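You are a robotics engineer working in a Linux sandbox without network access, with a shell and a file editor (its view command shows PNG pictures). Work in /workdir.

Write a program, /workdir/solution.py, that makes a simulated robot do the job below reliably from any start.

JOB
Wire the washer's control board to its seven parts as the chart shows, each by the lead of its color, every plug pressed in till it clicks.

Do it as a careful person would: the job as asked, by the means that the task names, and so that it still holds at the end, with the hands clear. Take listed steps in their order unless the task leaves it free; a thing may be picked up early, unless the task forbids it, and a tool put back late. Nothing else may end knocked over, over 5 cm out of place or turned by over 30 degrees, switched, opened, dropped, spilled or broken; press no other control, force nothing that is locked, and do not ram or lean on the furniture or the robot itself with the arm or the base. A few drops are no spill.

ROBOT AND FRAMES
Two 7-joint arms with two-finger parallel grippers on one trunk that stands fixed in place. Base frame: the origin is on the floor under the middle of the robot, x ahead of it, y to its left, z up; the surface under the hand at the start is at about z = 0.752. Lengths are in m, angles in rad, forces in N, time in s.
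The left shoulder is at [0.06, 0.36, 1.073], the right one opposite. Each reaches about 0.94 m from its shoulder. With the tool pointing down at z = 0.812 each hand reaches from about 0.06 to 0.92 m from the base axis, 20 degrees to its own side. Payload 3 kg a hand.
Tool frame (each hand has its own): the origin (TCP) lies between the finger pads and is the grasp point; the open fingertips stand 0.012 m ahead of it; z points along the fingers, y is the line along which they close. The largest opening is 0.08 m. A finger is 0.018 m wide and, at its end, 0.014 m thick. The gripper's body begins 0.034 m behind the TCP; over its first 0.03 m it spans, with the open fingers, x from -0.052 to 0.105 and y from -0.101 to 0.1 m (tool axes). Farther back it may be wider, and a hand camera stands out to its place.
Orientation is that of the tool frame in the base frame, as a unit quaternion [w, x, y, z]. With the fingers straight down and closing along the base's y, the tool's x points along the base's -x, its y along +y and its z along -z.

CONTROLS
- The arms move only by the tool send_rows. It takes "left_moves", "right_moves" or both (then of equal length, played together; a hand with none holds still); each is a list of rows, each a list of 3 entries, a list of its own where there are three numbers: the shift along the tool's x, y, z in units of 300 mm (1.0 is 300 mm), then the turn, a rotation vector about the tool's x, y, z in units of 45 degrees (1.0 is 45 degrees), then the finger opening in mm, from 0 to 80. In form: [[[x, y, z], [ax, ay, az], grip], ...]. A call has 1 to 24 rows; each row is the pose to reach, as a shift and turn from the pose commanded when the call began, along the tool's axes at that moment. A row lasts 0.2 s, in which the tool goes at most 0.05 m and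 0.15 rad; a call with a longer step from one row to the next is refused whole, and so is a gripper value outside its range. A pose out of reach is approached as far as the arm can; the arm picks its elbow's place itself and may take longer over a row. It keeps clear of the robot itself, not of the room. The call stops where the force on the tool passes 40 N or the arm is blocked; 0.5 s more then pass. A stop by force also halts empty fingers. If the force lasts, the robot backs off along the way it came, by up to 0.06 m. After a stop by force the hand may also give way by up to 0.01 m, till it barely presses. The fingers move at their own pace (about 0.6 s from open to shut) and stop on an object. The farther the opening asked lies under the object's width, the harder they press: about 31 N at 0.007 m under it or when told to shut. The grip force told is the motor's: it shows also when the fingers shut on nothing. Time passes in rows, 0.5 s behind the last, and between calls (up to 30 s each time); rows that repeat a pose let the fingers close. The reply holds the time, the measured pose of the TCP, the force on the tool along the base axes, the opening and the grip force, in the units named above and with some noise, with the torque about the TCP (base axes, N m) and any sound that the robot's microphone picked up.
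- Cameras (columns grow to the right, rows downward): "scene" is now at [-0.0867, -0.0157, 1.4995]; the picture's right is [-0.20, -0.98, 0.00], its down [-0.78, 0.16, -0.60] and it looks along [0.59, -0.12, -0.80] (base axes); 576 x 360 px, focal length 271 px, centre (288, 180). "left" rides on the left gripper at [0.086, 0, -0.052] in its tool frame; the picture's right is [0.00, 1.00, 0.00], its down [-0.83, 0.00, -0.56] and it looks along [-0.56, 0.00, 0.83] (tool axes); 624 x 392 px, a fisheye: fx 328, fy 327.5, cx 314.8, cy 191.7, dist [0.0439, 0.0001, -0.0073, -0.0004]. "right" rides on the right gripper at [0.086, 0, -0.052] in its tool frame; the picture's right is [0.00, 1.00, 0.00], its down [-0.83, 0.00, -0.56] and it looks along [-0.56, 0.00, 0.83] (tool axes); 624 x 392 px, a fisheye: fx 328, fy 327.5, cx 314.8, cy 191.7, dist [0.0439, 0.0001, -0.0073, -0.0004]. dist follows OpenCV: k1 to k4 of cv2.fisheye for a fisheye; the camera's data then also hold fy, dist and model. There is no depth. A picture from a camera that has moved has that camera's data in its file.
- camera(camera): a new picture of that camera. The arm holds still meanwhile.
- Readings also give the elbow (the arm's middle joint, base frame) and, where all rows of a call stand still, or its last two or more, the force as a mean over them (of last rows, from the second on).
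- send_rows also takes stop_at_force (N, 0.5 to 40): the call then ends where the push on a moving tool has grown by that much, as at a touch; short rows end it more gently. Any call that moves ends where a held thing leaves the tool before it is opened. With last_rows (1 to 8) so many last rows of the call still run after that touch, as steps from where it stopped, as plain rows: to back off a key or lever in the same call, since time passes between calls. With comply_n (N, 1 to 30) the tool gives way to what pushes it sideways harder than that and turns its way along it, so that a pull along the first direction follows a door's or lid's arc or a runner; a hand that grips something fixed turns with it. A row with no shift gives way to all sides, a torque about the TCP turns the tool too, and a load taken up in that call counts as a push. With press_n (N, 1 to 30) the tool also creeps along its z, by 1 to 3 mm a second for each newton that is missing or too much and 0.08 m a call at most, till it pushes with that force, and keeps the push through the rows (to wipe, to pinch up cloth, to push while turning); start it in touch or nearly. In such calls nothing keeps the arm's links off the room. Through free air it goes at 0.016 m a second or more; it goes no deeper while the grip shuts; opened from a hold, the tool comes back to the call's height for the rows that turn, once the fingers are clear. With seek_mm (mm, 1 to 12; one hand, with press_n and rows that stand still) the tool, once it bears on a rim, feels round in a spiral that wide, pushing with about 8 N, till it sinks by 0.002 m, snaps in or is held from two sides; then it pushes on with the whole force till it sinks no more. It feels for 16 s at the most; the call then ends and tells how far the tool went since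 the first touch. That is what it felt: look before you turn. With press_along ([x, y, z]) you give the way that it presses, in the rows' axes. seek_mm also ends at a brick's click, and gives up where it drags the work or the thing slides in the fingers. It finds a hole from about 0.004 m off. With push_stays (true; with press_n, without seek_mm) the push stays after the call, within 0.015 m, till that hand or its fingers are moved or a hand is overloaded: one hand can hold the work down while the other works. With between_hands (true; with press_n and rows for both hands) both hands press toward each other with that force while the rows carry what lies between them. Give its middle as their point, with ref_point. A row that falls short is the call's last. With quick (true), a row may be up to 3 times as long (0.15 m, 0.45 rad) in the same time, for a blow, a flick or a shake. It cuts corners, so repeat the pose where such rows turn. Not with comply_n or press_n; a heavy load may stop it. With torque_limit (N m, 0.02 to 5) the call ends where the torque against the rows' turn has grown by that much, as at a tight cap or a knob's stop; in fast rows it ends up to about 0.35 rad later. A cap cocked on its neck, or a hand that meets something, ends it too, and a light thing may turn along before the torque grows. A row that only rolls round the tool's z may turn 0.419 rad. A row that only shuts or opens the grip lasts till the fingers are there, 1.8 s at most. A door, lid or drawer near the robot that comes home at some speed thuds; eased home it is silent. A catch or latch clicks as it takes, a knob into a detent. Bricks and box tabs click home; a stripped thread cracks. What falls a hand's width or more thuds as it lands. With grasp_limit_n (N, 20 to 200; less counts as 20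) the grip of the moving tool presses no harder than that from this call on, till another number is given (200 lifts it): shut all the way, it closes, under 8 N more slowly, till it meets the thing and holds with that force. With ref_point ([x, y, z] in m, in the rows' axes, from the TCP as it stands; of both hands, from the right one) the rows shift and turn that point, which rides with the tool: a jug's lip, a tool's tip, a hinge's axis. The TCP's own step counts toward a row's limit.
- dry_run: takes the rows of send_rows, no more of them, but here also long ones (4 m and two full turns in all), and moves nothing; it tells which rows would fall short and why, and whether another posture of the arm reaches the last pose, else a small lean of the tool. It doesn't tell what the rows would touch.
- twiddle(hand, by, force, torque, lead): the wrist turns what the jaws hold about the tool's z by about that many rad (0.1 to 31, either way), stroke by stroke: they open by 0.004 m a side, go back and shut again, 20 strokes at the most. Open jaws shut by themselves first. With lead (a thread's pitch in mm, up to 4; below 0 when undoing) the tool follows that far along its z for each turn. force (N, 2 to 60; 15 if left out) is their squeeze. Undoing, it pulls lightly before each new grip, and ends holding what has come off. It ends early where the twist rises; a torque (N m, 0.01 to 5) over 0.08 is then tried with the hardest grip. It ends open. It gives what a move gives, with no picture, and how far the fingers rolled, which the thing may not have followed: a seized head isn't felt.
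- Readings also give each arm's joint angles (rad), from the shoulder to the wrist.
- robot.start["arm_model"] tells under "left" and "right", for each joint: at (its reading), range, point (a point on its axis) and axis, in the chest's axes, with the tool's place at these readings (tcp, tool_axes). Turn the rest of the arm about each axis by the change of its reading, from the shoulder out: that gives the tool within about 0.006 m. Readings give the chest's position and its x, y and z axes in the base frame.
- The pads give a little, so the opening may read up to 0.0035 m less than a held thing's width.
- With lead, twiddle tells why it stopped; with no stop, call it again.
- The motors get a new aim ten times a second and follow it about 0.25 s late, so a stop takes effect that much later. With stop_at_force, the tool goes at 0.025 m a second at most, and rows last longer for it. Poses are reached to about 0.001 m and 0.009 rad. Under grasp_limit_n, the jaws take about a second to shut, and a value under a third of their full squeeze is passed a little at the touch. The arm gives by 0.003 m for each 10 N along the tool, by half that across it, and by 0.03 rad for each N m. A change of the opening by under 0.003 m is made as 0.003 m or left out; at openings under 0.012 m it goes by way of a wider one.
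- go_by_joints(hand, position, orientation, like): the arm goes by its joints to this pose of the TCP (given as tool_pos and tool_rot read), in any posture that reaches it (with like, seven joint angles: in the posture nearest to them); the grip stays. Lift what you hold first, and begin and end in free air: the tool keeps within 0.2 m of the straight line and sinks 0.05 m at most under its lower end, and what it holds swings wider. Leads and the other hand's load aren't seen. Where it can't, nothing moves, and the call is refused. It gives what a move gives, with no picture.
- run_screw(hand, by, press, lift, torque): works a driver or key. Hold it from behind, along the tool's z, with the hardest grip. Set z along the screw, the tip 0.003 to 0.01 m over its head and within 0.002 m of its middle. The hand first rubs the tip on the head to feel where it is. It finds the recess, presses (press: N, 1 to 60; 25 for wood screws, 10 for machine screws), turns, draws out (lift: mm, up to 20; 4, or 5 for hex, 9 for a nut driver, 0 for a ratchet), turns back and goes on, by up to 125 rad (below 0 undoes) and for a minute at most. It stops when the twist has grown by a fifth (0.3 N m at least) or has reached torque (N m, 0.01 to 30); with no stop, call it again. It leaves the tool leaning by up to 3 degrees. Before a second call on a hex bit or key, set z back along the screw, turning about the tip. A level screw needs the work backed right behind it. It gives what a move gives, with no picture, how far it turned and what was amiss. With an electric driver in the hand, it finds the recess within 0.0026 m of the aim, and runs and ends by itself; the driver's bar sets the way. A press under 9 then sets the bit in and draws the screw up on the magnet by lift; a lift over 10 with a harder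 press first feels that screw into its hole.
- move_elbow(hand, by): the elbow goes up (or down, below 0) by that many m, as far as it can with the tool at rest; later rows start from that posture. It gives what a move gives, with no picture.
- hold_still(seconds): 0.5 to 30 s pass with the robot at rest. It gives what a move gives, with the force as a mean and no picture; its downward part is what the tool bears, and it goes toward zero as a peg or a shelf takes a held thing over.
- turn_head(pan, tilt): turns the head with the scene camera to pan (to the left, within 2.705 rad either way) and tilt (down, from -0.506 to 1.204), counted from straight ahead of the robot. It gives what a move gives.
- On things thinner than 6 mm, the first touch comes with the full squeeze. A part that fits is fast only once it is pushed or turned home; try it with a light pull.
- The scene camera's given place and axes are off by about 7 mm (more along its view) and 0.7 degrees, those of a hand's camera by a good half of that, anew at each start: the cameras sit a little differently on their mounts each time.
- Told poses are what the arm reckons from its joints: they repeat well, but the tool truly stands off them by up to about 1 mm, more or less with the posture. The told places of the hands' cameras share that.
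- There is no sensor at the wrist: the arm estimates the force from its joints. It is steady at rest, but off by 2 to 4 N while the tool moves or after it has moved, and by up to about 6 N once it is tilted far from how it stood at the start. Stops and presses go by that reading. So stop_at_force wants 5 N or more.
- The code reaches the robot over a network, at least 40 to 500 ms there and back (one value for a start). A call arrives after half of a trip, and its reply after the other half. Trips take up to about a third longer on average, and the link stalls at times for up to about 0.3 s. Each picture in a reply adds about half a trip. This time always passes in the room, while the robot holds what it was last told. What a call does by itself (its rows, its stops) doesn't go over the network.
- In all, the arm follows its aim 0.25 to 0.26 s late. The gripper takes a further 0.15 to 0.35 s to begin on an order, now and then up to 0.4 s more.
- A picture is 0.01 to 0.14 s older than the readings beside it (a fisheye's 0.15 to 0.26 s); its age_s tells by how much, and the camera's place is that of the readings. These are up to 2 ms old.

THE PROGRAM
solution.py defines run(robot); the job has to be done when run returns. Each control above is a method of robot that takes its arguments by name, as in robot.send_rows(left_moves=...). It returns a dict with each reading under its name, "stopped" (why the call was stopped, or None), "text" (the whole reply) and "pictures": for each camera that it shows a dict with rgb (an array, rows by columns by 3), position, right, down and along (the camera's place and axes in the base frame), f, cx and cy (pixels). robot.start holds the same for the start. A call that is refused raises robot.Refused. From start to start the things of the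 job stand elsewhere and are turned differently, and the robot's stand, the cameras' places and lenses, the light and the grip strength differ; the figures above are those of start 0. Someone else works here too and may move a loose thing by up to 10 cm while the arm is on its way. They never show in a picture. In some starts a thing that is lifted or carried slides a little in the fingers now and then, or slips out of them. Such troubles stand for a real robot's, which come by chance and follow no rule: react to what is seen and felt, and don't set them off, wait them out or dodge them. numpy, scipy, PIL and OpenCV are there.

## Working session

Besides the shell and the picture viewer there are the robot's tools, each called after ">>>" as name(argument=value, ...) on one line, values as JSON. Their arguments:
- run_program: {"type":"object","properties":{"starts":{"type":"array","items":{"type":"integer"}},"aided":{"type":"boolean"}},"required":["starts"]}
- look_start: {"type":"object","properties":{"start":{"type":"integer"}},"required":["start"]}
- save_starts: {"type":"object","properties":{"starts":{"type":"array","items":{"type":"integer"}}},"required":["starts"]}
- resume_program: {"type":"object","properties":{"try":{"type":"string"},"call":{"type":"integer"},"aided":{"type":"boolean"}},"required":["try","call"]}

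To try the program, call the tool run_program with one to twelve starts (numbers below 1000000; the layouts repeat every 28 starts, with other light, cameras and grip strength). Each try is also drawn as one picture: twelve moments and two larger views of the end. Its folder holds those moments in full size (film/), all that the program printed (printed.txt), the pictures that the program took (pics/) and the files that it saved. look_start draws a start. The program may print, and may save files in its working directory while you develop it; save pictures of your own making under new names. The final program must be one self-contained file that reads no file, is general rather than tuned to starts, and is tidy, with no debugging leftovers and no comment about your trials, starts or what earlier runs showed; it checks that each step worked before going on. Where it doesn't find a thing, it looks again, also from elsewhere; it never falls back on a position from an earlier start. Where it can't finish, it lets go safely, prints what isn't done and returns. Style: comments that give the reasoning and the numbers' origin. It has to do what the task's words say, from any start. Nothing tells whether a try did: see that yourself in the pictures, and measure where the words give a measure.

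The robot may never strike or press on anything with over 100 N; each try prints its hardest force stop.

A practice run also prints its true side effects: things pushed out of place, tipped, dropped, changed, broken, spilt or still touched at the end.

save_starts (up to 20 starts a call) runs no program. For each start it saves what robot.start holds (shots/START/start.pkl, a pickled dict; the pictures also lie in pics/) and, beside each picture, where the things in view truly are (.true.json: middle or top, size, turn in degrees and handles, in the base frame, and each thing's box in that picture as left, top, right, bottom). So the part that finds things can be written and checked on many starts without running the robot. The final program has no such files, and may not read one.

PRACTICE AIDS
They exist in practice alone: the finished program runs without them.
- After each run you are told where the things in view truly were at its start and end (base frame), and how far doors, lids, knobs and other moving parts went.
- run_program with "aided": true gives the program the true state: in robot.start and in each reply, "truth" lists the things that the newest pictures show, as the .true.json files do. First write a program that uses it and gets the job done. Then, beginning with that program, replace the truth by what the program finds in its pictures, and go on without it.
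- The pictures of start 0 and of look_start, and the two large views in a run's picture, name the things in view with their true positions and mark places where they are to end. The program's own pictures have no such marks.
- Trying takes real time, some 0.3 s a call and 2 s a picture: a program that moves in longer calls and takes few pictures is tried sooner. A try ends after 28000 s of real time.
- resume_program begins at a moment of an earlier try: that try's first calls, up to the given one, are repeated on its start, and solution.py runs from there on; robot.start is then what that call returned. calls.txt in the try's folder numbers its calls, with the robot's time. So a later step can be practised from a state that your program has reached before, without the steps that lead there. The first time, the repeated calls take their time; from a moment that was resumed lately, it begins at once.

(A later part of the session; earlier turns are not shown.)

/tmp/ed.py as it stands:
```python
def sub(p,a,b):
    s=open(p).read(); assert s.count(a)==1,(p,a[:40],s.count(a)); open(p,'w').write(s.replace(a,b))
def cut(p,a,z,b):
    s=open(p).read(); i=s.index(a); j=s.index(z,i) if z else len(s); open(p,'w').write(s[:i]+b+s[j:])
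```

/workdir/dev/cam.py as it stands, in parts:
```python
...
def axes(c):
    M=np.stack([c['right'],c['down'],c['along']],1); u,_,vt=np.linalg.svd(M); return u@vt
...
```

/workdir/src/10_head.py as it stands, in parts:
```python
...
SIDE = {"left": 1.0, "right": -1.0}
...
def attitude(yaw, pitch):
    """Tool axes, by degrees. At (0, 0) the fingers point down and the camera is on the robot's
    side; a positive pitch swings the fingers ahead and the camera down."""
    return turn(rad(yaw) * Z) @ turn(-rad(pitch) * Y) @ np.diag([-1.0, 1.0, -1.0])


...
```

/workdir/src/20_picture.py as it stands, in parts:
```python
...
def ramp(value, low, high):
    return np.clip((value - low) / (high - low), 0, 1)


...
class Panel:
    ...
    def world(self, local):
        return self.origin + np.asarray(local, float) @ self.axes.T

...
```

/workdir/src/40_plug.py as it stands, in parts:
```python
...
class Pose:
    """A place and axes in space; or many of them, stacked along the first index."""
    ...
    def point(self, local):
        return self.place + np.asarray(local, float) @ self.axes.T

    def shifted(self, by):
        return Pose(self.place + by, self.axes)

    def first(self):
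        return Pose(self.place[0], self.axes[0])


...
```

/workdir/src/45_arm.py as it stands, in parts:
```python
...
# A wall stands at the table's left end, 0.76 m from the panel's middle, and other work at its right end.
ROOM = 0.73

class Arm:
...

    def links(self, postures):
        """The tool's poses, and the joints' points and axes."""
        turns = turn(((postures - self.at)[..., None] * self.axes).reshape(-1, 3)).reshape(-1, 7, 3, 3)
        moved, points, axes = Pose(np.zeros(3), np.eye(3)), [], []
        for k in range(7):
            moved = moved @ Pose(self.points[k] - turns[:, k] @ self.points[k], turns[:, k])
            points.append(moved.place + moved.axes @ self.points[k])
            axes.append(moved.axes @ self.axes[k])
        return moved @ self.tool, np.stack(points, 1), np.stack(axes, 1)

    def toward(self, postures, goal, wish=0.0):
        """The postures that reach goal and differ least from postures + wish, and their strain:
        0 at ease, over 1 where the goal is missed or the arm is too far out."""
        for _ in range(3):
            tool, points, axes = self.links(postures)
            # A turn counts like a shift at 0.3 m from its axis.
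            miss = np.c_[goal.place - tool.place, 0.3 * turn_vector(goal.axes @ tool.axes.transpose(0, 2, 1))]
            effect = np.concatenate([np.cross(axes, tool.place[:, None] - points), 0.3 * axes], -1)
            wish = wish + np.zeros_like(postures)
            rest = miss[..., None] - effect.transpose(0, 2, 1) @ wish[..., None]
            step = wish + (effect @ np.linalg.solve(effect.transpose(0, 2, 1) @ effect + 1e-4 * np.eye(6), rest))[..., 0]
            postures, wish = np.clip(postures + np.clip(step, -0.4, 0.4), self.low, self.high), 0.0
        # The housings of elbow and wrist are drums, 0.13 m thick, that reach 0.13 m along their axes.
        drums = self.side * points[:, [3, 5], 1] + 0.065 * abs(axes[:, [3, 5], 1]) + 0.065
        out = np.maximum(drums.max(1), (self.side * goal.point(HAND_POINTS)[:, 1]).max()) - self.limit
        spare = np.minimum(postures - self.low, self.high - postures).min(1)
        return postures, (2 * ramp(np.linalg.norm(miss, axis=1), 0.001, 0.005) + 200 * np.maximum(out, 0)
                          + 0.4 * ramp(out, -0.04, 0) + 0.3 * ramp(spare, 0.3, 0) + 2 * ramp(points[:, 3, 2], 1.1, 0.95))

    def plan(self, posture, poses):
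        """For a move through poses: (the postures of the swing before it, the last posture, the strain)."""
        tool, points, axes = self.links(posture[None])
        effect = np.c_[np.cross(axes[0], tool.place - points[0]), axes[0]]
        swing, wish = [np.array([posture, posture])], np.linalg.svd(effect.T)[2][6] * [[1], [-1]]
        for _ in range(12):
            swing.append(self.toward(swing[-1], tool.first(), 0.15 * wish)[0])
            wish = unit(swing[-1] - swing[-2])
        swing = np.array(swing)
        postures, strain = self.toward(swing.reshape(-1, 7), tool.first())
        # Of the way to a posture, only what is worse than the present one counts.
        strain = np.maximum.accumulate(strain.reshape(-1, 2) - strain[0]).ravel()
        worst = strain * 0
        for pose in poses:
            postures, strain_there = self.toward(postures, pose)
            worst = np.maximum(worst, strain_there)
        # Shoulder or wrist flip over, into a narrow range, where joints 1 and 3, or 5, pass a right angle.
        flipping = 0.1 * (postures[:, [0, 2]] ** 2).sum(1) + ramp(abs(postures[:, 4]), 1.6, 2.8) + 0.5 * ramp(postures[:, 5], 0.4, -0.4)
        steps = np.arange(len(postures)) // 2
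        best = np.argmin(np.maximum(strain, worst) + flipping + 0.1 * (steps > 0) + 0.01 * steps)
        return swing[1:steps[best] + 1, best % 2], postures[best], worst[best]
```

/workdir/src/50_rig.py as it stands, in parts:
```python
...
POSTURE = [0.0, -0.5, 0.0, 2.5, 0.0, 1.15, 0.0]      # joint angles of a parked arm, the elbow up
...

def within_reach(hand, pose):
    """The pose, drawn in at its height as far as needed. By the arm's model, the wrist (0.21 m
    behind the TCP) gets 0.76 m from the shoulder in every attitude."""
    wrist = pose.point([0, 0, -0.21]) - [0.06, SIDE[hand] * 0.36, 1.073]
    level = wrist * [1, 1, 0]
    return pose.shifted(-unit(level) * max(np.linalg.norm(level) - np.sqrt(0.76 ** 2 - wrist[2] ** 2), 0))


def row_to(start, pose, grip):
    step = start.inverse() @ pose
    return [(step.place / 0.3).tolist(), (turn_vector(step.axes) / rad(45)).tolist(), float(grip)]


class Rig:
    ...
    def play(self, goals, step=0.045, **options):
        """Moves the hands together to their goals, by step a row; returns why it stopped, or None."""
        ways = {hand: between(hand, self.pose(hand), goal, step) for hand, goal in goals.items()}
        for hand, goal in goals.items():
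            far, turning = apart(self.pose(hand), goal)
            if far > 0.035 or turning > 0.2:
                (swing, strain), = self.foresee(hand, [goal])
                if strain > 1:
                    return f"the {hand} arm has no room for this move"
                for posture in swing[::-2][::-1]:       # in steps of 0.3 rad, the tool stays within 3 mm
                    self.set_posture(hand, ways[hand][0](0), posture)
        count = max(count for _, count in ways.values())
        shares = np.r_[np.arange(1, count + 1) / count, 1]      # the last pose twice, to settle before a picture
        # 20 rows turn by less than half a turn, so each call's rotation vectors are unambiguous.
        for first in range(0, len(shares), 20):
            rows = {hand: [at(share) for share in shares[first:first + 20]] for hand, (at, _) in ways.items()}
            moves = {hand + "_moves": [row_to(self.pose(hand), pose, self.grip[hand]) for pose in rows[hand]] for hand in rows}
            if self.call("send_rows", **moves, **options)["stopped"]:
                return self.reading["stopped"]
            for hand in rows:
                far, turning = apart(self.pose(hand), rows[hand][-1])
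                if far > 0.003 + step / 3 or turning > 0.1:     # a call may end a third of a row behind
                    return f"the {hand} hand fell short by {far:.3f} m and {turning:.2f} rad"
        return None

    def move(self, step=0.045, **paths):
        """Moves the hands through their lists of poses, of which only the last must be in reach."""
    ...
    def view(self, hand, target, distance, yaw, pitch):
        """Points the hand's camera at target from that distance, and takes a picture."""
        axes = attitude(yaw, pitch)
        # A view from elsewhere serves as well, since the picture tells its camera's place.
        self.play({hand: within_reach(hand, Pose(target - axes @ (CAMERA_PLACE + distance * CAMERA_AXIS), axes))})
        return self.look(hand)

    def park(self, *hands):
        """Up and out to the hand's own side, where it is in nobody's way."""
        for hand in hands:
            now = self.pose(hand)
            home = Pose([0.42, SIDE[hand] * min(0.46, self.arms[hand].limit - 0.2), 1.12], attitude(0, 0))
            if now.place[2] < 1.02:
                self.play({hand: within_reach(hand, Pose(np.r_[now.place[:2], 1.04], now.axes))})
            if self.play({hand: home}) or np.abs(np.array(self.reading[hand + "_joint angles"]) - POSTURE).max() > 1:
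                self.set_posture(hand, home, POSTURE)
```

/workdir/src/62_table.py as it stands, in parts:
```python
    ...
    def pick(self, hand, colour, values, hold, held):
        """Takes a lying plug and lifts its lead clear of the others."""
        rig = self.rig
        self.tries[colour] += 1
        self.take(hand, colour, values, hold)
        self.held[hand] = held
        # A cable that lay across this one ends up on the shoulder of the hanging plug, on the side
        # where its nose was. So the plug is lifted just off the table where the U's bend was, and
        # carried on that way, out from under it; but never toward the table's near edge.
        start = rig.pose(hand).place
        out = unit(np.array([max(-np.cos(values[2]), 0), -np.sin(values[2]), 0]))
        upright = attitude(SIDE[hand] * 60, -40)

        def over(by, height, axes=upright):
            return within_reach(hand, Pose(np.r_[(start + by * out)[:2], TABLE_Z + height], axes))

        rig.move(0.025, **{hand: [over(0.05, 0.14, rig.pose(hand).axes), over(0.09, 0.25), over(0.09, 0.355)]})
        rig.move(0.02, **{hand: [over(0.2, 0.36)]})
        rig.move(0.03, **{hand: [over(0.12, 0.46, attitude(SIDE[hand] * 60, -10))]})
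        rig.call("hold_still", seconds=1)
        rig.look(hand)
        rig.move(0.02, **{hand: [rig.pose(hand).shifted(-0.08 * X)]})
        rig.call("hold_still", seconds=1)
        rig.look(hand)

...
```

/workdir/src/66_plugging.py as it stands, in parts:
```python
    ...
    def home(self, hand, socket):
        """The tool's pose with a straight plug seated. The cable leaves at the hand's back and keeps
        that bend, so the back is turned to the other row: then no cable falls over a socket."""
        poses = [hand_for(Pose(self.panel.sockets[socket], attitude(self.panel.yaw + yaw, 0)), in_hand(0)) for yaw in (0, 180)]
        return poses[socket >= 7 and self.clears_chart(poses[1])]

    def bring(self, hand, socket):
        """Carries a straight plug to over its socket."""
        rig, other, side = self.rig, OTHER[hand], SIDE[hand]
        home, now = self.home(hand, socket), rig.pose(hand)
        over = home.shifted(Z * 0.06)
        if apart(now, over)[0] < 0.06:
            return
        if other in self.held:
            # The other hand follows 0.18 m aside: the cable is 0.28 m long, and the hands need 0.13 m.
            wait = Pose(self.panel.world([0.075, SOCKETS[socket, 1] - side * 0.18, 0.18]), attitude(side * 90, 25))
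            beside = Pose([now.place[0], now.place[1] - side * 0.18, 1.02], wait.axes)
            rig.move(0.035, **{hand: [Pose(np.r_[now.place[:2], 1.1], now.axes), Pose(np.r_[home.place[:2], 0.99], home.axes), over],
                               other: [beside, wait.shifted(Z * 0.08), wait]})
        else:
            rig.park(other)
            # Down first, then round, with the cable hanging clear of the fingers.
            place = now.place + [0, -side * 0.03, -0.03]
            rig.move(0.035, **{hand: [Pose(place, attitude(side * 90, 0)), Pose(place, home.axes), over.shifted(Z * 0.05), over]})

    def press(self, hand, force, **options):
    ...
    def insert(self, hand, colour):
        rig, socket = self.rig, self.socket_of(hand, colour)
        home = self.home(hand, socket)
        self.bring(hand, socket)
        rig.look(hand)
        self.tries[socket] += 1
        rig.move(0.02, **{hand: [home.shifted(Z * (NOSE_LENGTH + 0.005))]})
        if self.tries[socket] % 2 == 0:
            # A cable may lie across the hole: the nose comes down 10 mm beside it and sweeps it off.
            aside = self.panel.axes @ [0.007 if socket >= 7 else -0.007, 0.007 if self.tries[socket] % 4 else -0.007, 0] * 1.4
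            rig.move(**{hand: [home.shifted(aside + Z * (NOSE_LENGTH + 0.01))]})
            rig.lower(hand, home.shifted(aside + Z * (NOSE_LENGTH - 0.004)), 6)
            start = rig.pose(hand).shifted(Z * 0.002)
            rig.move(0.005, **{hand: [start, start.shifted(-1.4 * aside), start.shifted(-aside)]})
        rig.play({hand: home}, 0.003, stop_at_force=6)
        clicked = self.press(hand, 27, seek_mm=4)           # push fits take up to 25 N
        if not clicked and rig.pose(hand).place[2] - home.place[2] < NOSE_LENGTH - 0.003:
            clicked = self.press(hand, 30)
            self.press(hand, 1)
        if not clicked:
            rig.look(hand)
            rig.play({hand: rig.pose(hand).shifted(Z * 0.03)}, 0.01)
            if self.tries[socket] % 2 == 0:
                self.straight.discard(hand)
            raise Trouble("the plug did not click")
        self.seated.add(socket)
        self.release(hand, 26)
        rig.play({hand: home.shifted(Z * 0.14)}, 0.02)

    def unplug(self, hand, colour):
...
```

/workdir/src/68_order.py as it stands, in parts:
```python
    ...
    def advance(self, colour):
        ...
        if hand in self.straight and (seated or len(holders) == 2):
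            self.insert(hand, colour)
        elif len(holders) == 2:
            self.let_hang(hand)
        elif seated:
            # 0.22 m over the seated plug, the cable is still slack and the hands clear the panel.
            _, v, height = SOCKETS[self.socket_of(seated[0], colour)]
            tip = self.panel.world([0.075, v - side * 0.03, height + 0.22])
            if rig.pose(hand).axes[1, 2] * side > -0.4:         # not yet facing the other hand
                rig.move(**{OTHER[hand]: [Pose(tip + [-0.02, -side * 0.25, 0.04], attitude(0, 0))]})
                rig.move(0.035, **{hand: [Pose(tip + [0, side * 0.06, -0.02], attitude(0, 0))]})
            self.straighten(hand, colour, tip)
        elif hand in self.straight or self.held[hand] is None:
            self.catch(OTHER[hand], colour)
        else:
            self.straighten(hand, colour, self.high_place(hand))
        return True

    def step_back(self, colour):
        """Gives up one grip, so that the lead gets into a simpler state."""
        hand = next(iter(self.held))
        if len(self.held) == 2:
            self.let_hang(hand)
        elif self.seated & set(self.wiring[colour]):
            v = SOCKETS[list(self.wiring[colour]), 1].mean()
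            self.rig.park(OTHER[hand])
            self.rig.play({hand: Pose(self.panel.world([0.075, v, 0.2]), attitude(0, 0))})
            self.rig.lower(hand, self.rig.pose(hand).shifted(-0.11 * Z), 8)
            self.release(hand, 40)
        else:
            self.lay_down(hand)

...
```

```bash
cd /workdir && python3 - <<'E'
exec(open('dev/ed.py').read())
cut('src/50_rig.py','def within_reach(','def row_to','')
A='src/45_arm.py'
sub(A,'ROOM = 0.73','ROOM = 0.725')
sub(A,'''    def links(self''','''    def within_reach(self, pose):
        """The pose, drawn in at its height as far as needed. By the model, the wrist (0.21 m behind
        the TCP) gets 0.76 m from the shoulder in every attitude, and needs 0.17 m to its side."""
        wrist = pose.point([0, 0, -0.21])
        out = wrist - self.side * max(self.side * wrist[1] + 0.17 - self.limit, 0) * Y - self.points[0]
        out[:2] *= min(np.sqrt(0.76 ** 2 - out[2] ** 2) / np.linalg.norm(out[:2]), 1)
        return pose.shifted(self.points[0] + out - wrist)

    def links(self''')
sub(A,'''        0 at ease, over 1 where the goal is missed or the arm is too far out."""''','''        0 at ease, 1 more where the goal is missed, and 1 for each mm that the arm is too far out."""''')
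sub(A,'''(2 * ramp(np.linalg.norm(miss, axis=1), 0.001, 0.005) + 200 * np.maximum(out, 0)
                          + 0.4 * ramp(out, -0.04, 0) + 0.3 * ramp(spare, 0.3, 0) + 2 * ramp(points[:, 3, 2], 1.1, 0.95))''','''(ramp(np.linalg.norm(miss, axis=1), 0.001, 0.005) + 1000 * np.maximum(out, 0)
                          + 0.4 * ramp(out, -0.04, 0) + 0.3 * ramp(spare, 0.3, 0) + 2 * ramp(points[:, 3, 2], 1.1, 0.95))''')
cut(A,'        postures, strain = self.toward(swing.res','        # Shoulder or wrist','''        postures, at_start = self.toward(swing.reshape(-1, 7), tool.first())
        # Only what is worse than the present posture counts: the arm may always get out of a strait.
        strain = np.maximum.accumulate(at_start.reshape(-1, 2)).ravel()
        for pose in poses:
            postures, there = self.toward(postures, pose)
            strain = np.maximum(strain, there)
''')
cut(A,'        best = np.argmin(',None,'''        best = np.argmin(strain + there + flipping + 0.1 * (steps > 0) + 0.01 * steps)
        return swing[1:steps[best] + 1, best % 2], postures[best], strain[best] - (at_start[0] if at_start[0] > 0.7 else 0)
''')
R='src/50_rig.py'
sub(R,'''                if strain > 1:
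''','''                if strain > 5:
''')
sub(R,'within_reach(hand, Pose(target','self.arms[hand].within_reach(Pose(target')
sub(R,'within_reach(hand, Pose(np.r_[now','self.arms[hand].within_reach(Pose(np.r_[now')
sub(R,'''            if self.play({hand: home}) or np.abs(np.array(self.reading[hand + "_joint angles"]) - POSTURE).max() > 1:''','''            if self.play({hand: home}) or np.abs(self.reading[hand + "_joint angles"])[[0, 2, 4]].max() > 1.6:''')
sub('src/62_table.py','''within_reach(hand, Pose(np.r_[(start''','''rig.arms[hand].within_reach(Pose(np.r_[(start''')
sub('src/62_table.py','upright = attitude(SIDE[hand] * 60, -40)','upright = attitude(SIDE[hand] * 60, -15)')
sub('src/62_table.py','over(0.12, 0.46, attitude(SIDE[hand] * 60, -10))','over(0.12, 0.46)')
P='src/66_plugging.py'
sub(P,'Pose(np.r_[home.place[:2], 0.99], home.axes), over],','above, over],')
sub(P,'''        over = home.shifted(Z * 0.06)
''','''        over, above = home.shifted(Z * 0.06), rig.arms[hand].within_reach(home.shifted(Z * 0.17))
''')
sub(P,'''            place = now.place + [0, -side * 0.03, -0.03]
            rig.move(0.035, **{hand: [Pose(place, attitude(side * 90, 0)), Pose(place, home.axes), over.shifted(Z * 0.05), over]})''','''            place = now.place + [0, -side * 0.03, -0.03]
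            turning = [rig.arms[hand].within_reach(Pose(place, axes)) for axes in (attitude(side * 55, 0), home.axes)]
            rig.move(0.035, **{hand: turning + [above.shifted(Z * -0.05), over]})''')
sub(P,'''        rig.play({hand: home.shifted(Z * 0.14)}, 0.02)
''','''        rig.move(0.02, **{hand: [home.shifted(Z * 0.05), rig.arms[hand].within_reach(home.shifted(Z * 0.14))]})
''')
O='src/68_order.py'
sub(O,'''            if rig.pose(hand).axes[1, 2] * side > -0.4:''','''            holder = Pose(tip + side * 0.03 * Y, attitude(side * 90, -38))
            tip += rig.arms[hand].within_reach(holder).place - holder.place
            if rig.pose(hand).axes[1, 2] * side > -0.4:''')
sub(O,'''rig.move(0.035, **{hand: [Pose(tip + [0, side * 0.06, -0.02], attitude(0, 0))]})''','''rig.move(0.035, **{hand: [rig.arms[hand].within_reach(Pose(tip + [0, side * 0.06, -0.02], attitude(0, 0)))]})''')
sub(O,'''self.rig.play({hand: Pose(self.panel.world([0.075, v, 0.2]), attitude(0, 0))})''','''self.rig.play({hand: self.rig.arms[hand].within_reach(Pose(self.panel.world([0.075, v, 0.2]), attitude(0, 0)))})''')
E
(python3 dev/mock.py "[(.355,.05),(.405,-.15),(.605,-.1),(.405,.0)]" > /tmp/m1 &  python3 dev/mock.py "[(.605,0),(.505,-.1),(.555,-.1),(.455,-.05)]" > /tmp/m2; wait); cat /tmp/m1 /tmp/m2
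```

```text
[0.355 0.05 ] out 0.688 low 1.11 swings 109 calls 548 open []
     ('purple', 'loose')
     ('purple', ('pick', 871, 'right hand fell sh', [0.31, -0.34, 0.88], [-0.8, -0.9, 1.4, 3.0, 1.3, 0.9, 1.4]))
[ 0.405 -0.15 ] out 0.688 low 1.1 swings 99 calls 534 open []
[ 0.605 -0.1  ] out 0.688 low 1.08 swings 34 calls 536 open []
[0.405 0.   ] out 0.688 low 1.09 swings 75 calls 536 open []
[0.605 0.   ] out 0.688 low 1.08 swings 67 calls 549 open []
     ('green', 'loose')
[ 0.505 -0.1  ] out 0.688 low 1.13 swings 98 calls 536 open []
[ 0.555 -0.1  ] out 0.688 low 1.12 swings 29 calls 536 open []
[ 0.455 -0.05 ] out 0.688 low 1.1 swings 86 calls 538 open []
```

```bash
cd /workdir && wc -l src/* dev/*.py dev/*.sh && cat dev/mk.sh
```

```text
    66 src/10_head.py
   176 src/20_picture.py
    24 src/30_colour.py
    34 src/35_chart.py
   154 src/40_plug.py
    85 src/45_arm.py
   148 src/50_rig.py
    91 src/60_job.py
   111 src/62_table.py
    99 src/64_hands.py
    82 src/66_plugging.py
    91 src/68_order.py
    59 dev/base.py
     5 dev/cache9.py
    33 dev/cam.py
    93 dev/debug.py
    18 dev/e1.py
    37 dev/e10.py
    24 dev/e2.py
    30 dev/e3.py
    43 dev/e4.py
    20 dev/e5.py
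    28 dev/e6.py
     9 dev/e7.py
    12 dev/e8.py
    17 dev/e9.py
     4 dev/ed.py
    15 dev/fits.py
    13 dev/ikfit.py
    93 dev/mock.py
    13 dev/mont.py
    48 dev/off.py
    17 dev/pics.py
    12 dev/reach.py
    12 dev/runs.py
     9 dev/s15.py
    29 dev/t1.py
     8 dev/t10.py
    14 dev/t11.py
    11 dev/t12.py
     9 dev/t13.py
    28 dev/t14.py
    13 dev/t15.py
    16 dev/t16.py
     7 dev/t17.py
    10 dev/t18.py
     8 dev/t19.py
    37 dev/t2.py
     9 dev/t20.py
    39 dev/t21.py
    14 dev/t22.py
    10 dev/t23.py
    15 dev/t3.py
    26 dev/t4.py
    14 dev/t5.py
    17 dev/t6.py
    23 dev/t7.py
     7 dev/t8.py
    12 dev/t9.py
     3 dev/mk.sh
     3 dev/tr.sh
  2207 total
#!/bin/bash
# mk.sh [extra files]: concatenates src/* (and the extra dev files) into solution.py
cd /workdir; cat src/*.py "$@" > solution.py; python3 -m py_compile solution.py && rm -rf __pycache__ && wc -l solution.py
```

```bash
cd /workdir && cat src/10_head.py src/45_arm.py src/50_rig.py
```

```text
"""Wires a washer's control board to its seven parts.

The leads lie flat, the sockets face up, and a hand cannot take a lying plug from behind. So:
one hand takes a plug at a slant; the other holds its metal nose like a vise while the first
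takes it anew from behind; the second plug now hangs free and the other hand takes it there.
The first plug goes in, the second is straightened in the same way and goes in too.
"""
from collections import Counter

import cv2
import numpy as np
from scipy.optimize import least_squares, linear_sum_assignment
from scipy.spatial.transform import Rotation

HANDS = ("left", "right")
OTHER = {"left": "right", "right": "left"}
SIDE = {"left": 1.0, "right": -1.0}
X, Y, Z = np.eye(3)

# The panel, as measured with the hand cameras. Its frame: the origin lies on the table under the
# board's middle socket, x points to the row of parts and y to the left. Sockets 0 to 6 are the
# board's and 7 to 13 the parts', each row from left to right; the places are the holes' mouths.
SOCKETS = np.array([[0.0, 0.042 * (3 - i), 0.039] for i in range(7)]
                   + [[0.155, 0.062 * (3 - i), 0.0586] for i in range(7)])
TABLE_Z = 0.74          # a first value only: the survey measures it from the sockets

# The plug, measured likewise. Its frame: the origin is the middle of the body's front face,
# z points along the nose and x along the nose's wide side.
BODY, BODY_LENGTH = 0.016, 0.023
NOSE_WIDE, NOSE_NARROW, NOSE_LENGTH = 0.012, 0.008, 0.014


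def rad(degrees):
    return np.radians(degrees)


def turn(vector):
    """The rotation matrix of a rotation vector, or of each in an array."""
    return Rotation.from_rotvec(vector).as_matrix()


def turn_vector(matrix):
    return Rotation.from_matrix(matrix).as_rotvec()


def unit(v):
    return v / (np.linalg.norm(v, axis=-1, keepdims=True) + 1e-12)


def attitude(yaw, pitch):
    """Tool axes, by degrees. At (0, 0) the fingers point down and the camera is on the robot's
    side; a positive pitch swings the fingers ahead and the camera down."""
    return turn(rad(yaw) * Z) @ turn(-rad(pitch) * Y) @ np.diag([-1.0, 1.0, -1.0])


def search(score, start, spread, rounds=12, count=200):
    """The parameters with the best score, by drawing clouds that close in on their best tenth.
    score takes an array of parameter rows and the share of the rounds that is done."""
    random = np.random.default_rng(0)
    best, cloud = np.array(start, float), np.diag(np.square(spread))
    for k in range(rounds):
        tried = random.multivariate_normal(best, cloud, count)
        tried[0] = best
        top = tried[np.argsort(-score(tried, k / (rounds - 1)))[:count // 10]]
        best, cloud = top.mean(0), 0.75 * np.cov(top.T) + 0.35 * cloud
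    return best


# ---------------------------------------------------------------------------- the arms

# Points on the outside of a hand, tool frame: its body, the box on its back, the camera, the
# fingertips and the wrist.
HAND_POINTS = np.array([[x, y, z] for x in (-0.03, 0.03) for y in (-0.1, -0.05, 0, 0.05, 0.1) for z in (-0.034, -0.1)]
                       + [[-0.055, 0, -0.06], [0.105, -0.02, -0.034], [0.105, 0.02, -0.034], [0.105, 0, -0.075]]
                       + [[0, -0.03, 0.012], [0, 0.03, 0.012]]
                       + [[x, y, z] for x in (-0.055, 0.055) for y in (-0.055, 0.055) for z in (-0.15, -0.25)])
# A wall stands at the table's left end, 0.76 m from the panel's middle, and other work at its right end.
ROOM = 0.725


class Arm:
    """An arm's kinematics. Rows turn the joints by the least that does it and let the elbow drift,
    blind to the room; so each move is foreseen, and the elbow is swung first where that helps.
    Postures are rows of seven joint angles."""

    def __init__(self, start, hand):
        model, chest = start["arm_model"][hand], Pose(start["chest position"], np.transpose(start["chest axes"]))
        self.at, (self.low, self.high) = np.array(model["at"]), np.transpose(model["range"])
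        self.low[3] = 0.5           # the elbow is straight at 0.47
        self.points, self.axes = chest.point(model["point"]), unit(np.array(model["axis"]) @ chest.axes.T)
        self.tool = chest @ Pose(model["tcp"], np.transpose(model["tool_axes"]))
        self.side = SIDE[hand]
        self.limit = 0.58           # how far the arm may go to its side, till the panel is found

    def within_reach(self, pose):
        """The pose, drawn in at its height as far as needed. By the model, the wrist (0.21 m behind
        the TCP) gets 0.76 m from the shoulder in every attitude, and needs 0.17 m to its side."""
        wrist = pose.point([0, 0, -0.21])
        out = wrist - self.side * max(self.side * wrist[1] + 0.17 - self.limit, 0) * Y - self.points[0]
        out[:2] *= min(np.sqrt(0.76 ** 2 - out[2] ** 2) / np.linalg.norm(out[:2]), 1)
        return pose.shifted(self.points[0] + out - wrist)

    def links(self, postures):
        """The tool's poses, and the joints' points and axes."""
        turns = turn(((postures - self.at)[..., None] * self.axes).reshape(-1, 3)).reshape(-1, 7, 3, 3)
        moved, points, axes = Pose(np.zeros(3), np.eye(3)), [], []
        for k in range(7):
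            moved = moved @ Pose(self.points[k] - turns[:, k] @ self.points[k], turns[:, k])
            points.append(moved.place + moved.axes @ self.points[k])
            axes.append(moved.axes @ self.axes[k])
        return moved @ self.tool, np.stack(points, 1), np.stack(axes, 1)

    def toward(self, postures, goal, wish=0.0):
        """The postures that reach goal and differ least from postures + wish, and their strain:
        0 at ease, 1 more where the goal is missed, and 1 for each mm that the arm is too far out."""
        for _ in range(3):
            tool, points, axes = self.links(postures)
            # A turn counts like a shift at 0.3 m from its axis.
            miss = np.c_[goal.place - tool.place, 0.3 * turn_vector(goal.axes @ tool.axes.transpose(0, 2, 1))]
            effect = np.concatenate([np.cross(axes, tool.place[:, None] - points), 0.3 * axes], -1)
            wish = wish + np.zeros_like(postures)
            rest = miss[..., None] - effect.transpose(0, 2, 1) @ wish[..., None]
            step = wish + (effect @ np.linalg.solve(effect.transpose(0, 2, 1) @ effect + 1e-4 * np.eye(6), rest))[..., 0]
            postures, wish = np.clip(postures + np.clip(step, -0.4, 0.4), self.low, self.high), 0.0
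        # The housings of elbow and wrist are drums, 0.13 m thick, that reach 0.13 m along their axes.
        drums = self.side * points[:, [3, 5], 1] + 0.065 * abs(axes[:, [3, 5], 1]) + 0.065
        out = np.maximum(drums.max(1), (self.side * goal.point(HAND_POINTS)[:, 1]).max()) - self.limit
        spare = np.minimum(postures - self.low, self.high - postures).min(1)
        return postures, (ramp(np.linalg.norm(miss, axis=1), 0.001, 0.005) + 1000 * np.maximum(out, 0)
                          + 0.4 * ramp(out, -0.04, 0) + 0.3 * ramp(spare, 0.3, 0) + 2 * ramp(points[:, 3, 2], 1.1, 0.95))

    def plan(self, posture, poses):
        """For a move through poses: (the postures of the swing before it, the last posture, the strain)."""
        tool, points, axes = self.links(posture[None])
        effect = np.c_[np.cross(axes[0], tool.place - points[0]), axes[0]]
        swing, wish = [np.array([posture, posture])], np.linalg.svd(effect.T)[2][6] * [[1], [-1]]
        for _ in range(12):
            swing.append(self.toward(swing[-1], tool.first(), 0.15 * wish)[0])
            wish = unit(swing[-1] - swing[-2])
        swing = np.array(swing)
        postures, at_start = self.toward(swing.reshape(-1, 7), tool.first())
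        # Only what is worse than the present posture counts: the arm may always get out of a strait.
        strain = np.maximum.accumulate(at_start.reshape(-1, 2)).ravel()
        for pose in poses:
            postures, there = self.toward(postures, pose)
            strain = np.maximum(strain, there)
        # Shoulder or wrist flip over, into a narrow range, where joints 1 and 3, or 5, pass a right angle.
        flipping = 0.1 * (postures[:, [0, 2]] ** 2).sum(1) + ramp(abs(postures[:, 4]), 1.6, 2.8) + 0.5 * ramp(postures[:, 5], 0.4, -0.4)
        steps = np.arange(len(postures)) // 2
        best = np.argmin(strain + there + flipping + 0.1 * (steps > 0) + 0.01 * steps)
        return swing[1:steps[best] + 1, best % 2], postures[best], strain[best] - (at_start[0] if at_start[0] > 0.7 else 0)


# ---------------------------------------------------------------------------- the robot

CAMERA_PLACE, CAMERA_AXIS = np.array([0.086, 0, -0.052]), np.array([-0.56, 0, 0.83])     # tool frame
POSTURE = [0.0, -0.5, 0.0, 2.5, 0.0, 1.15, 0.0]      # joint angles of a parked arm, the elbow up


class Trouble(Exception):
    """A step did not work out. The caller looks at what the hands hold and goes on from there."""


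def between(hand, start, end, step):
    """The pose at each share of the way from start to end, and how many rows of that step it takes.
    Lean and roll go evenly, the roll counted from the middle of the last joint's range, so that the
    hand turns the way round that it can."""
    middle, ends = attitude(-SIDE[hand] * 45, 0), []
    for pose in (start, end):
        along = middle.T @ pose.axes[:, 2]
        lean = unit(np.cross(Z, along)) * np.arccos(np.clip(along[2], -1, 1))
        ends.append(np.r_[pose.place, lean, turn_vector(turn(-lean) @ middle.T @ pose.axes)[2]])

    def at(share):
        v = ends[0] + share * (ends[1] - ends[0])
        return Pose(v[:3], middle @ turn(v[3:6]) @ turn(v[6] * Z))

    far, swing = 8 * np.max([apart(at(k / 8), at((k + 1) / 8)) for k in range(8)], 0)
    return at, int(max(far / step, swing / 0.14)) + 1       # a row may turn by 0.15 rad


def apart(a, b):
    return np.linalg.norm(a.place - b.place), np.linalg.norm(turn_vector(a.axes @ b.axes.T))


def row_to(start, pose, grip):
    step = start.inverse() @ pose
    return [(step.place / 0.3).tolist(), (turn_vector(step.axes) / rad(45)).tolist(), float(grip)]


class Rig:
    """The robot, with its newest readings and its cameras' corrections."""

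    def __init__(self, robot):
        self.robot, self.reading = robot, robot.start
        self.grip = {hand: min(80.0, 1000 * self.width(hand)) for hand in HANDS}
        self.arms = {hand: Arm(robot.start, hand) for hand in HANDS}
        self.mount = {hand: np.zeros(6) for hand in HANDS}
        self.white = {hand: np.ones(3) for hand in HANDS}

    def call(self, control, **arguments):
        try:
            self.reading = getattr(self.robot, control)(**arguments)
        except self.robot.Refused as refusal:
            raise Trouble(f"{control} was refused: {refusal}")
        return self.reading

    def pose(self, hand):
        turned = Rotation.from_quat(np.roll(self.reading[hand + "_tool_rot"], -1))
        return Pose(self.reading[hand + "_tool_pos"], turned.as_matrix())

    def width(self, hand):
        return self.reading[hand + "_grip_width"]

    def look(self, hand):
        picture = Picture(self.robot.camera(camera=hand)["pictures"][hand], self.mount[hand], self.white[hand])
        if self.width(hand) > 0.03:
            picture.hide_pads(self.pose(hand), self.width(hand))
        return picture

    def foresee(self, hand, path):
        """Arm.plan for each leg of a path."""
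        posture = np.array(self.reading[hand + "_joint angles"])
        for leg in zip([self.pose(hand)] + path, path):
            at, count = between(hand, *leg, 0.04)
            swing, posture, strain = self.arms[hand].plan(posture, [at((k + 1) / count) for k in range(count)])
            yield swing, strain

    def reaches(self, hand, path):
        return all(strain < 1 for _, strain in self.foresee(hand, path))

    def set_posture(self, hand, pose, like):
        self.call("go_by_joints", hand=hand, position=pose.place.tolist(), like=list(like),
                  orientation=np.roll(Rotation.from_matrix(pose.axes).as_quat(), 1).tolist())

    def play(self, goals, step=0.045, **options):
        """Moves the hands together to their goals, by step a row; returns why it stopped, or None."""
        ways = {hand: between(hand, self.pose(hand), goal, step) for hand, goal in goals.items()}
        for hand, goal in goals.items():
            far, turning = apart(self.pose(hand), goal)
            if far > 0.035 or turning > 0.2:
                (swing, strain), = self.foresee(hand, [goal])
                if strain > 5:
                    return f"the {hand} arm has no room for this move"
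                for posture in swing[::-2][::-1]:       # in steps of 0.3 rad, the tool stays within 3 mm
                    self.set_posture(hand, ways[hand][0](0), posture)
        count = max(count for _, count in ways.values())
        shares = np.r_[np.arange(1, count + 1) / count, 1]      # the last pose twice, to settle before a picture
        # 20 rows turn by less than half a turn, so each call's rotation vectors are unambiguous.
        for first in range(0, len(shares), 20):
            rows = {hand: [at(share) for share in shares[first:first + 20]] for hand, (at, _) in ways.items()}
            moves = {hand + "_moves": [row_to(self.pose(hand), pose, self.grip[hand]) for pose in rows[hand]] for hand in rows}
            if self.call("send_rows", **moves, **options)["stopped"]:
                return self.reading["stopped"]
            for hand in rows:
                far, turning = apart(self.pose(hand), rows[hand][-1])
                if far > 0.003 + step / 3 or turning > 0.1:     # a call may end a third of a row behind
                    return f"the {hand} hand fell short by {far:.3f} m and {turning:.2f} rad"
        return None

    def move(self, step=0.045, **paths):
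        """Moves the hands through their lists of poses, of which only the last must be in reach."""
        for goals in zip(*paths.values()):
            stopped = self.play(dict(zip(paths, goals)), step)
            if self.reading["stopped"]:
                break
        if stopped:
            raise Trouble(stopped)

    def lower(self, hand, goal, force):
        """Goes to goal or till the hand bears on something, and returns the way that is left.
        The force's estimate may stop it in free air, so it goes on as long as that gains way."""
        left = np.inf
        while True:
            stopped = self.play({hand: goal}, 0.004, stop_at_force=force)
            before, left = left, apart(self.pose(hand), goal)[0]
            if not stopped or left < 0.002 or left > before - 0.003:
                return left

    def set_grip(self, hand, opening):
        self.grip[hand] = opening
        self.call("send_rows", **{hand + "_moves": [[[0, 0, 0], [0, 0, 0], opening]] * 2})

    def view(self, hand, target, distance, yaw, pitch):
        """Points the hand's camera at target from that distance, and takes a picture."""
        axes = attitude(yaw, pitch)
        # A view from elsewhere serves as well, since the picture tells its camera's place.
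        self.play({hand: self.arms[hand].within_reach(Pose(target - axes @ (CAMERA_PLACE + distance * CAMERA_AXIS), axes))})
        return self.look(hand)

    def park(self, *hands):
        """Up and out to the hand's own side, where it is in nobody's way."""
        for hand in hands:
            now = self.pose(hand)
            home = Pose([0.42, SIDE[hand] * min(0.46, self.arms[hand].limit - 0.2), 1.12], attitude(0, 0))
            if now.place[2] < 1.02:
                self.play({hand: self.arms[hand].within_reach(Pose(np.r_[now.place[:2], 1.04], now.axes))})
            if self.play({hand: home}) or np.abs(self.reading[hand + "_joint angles"])[[0, 2, 4]].max() > 1.6:
                self.set_posture(hand, home, POSTURE)
```

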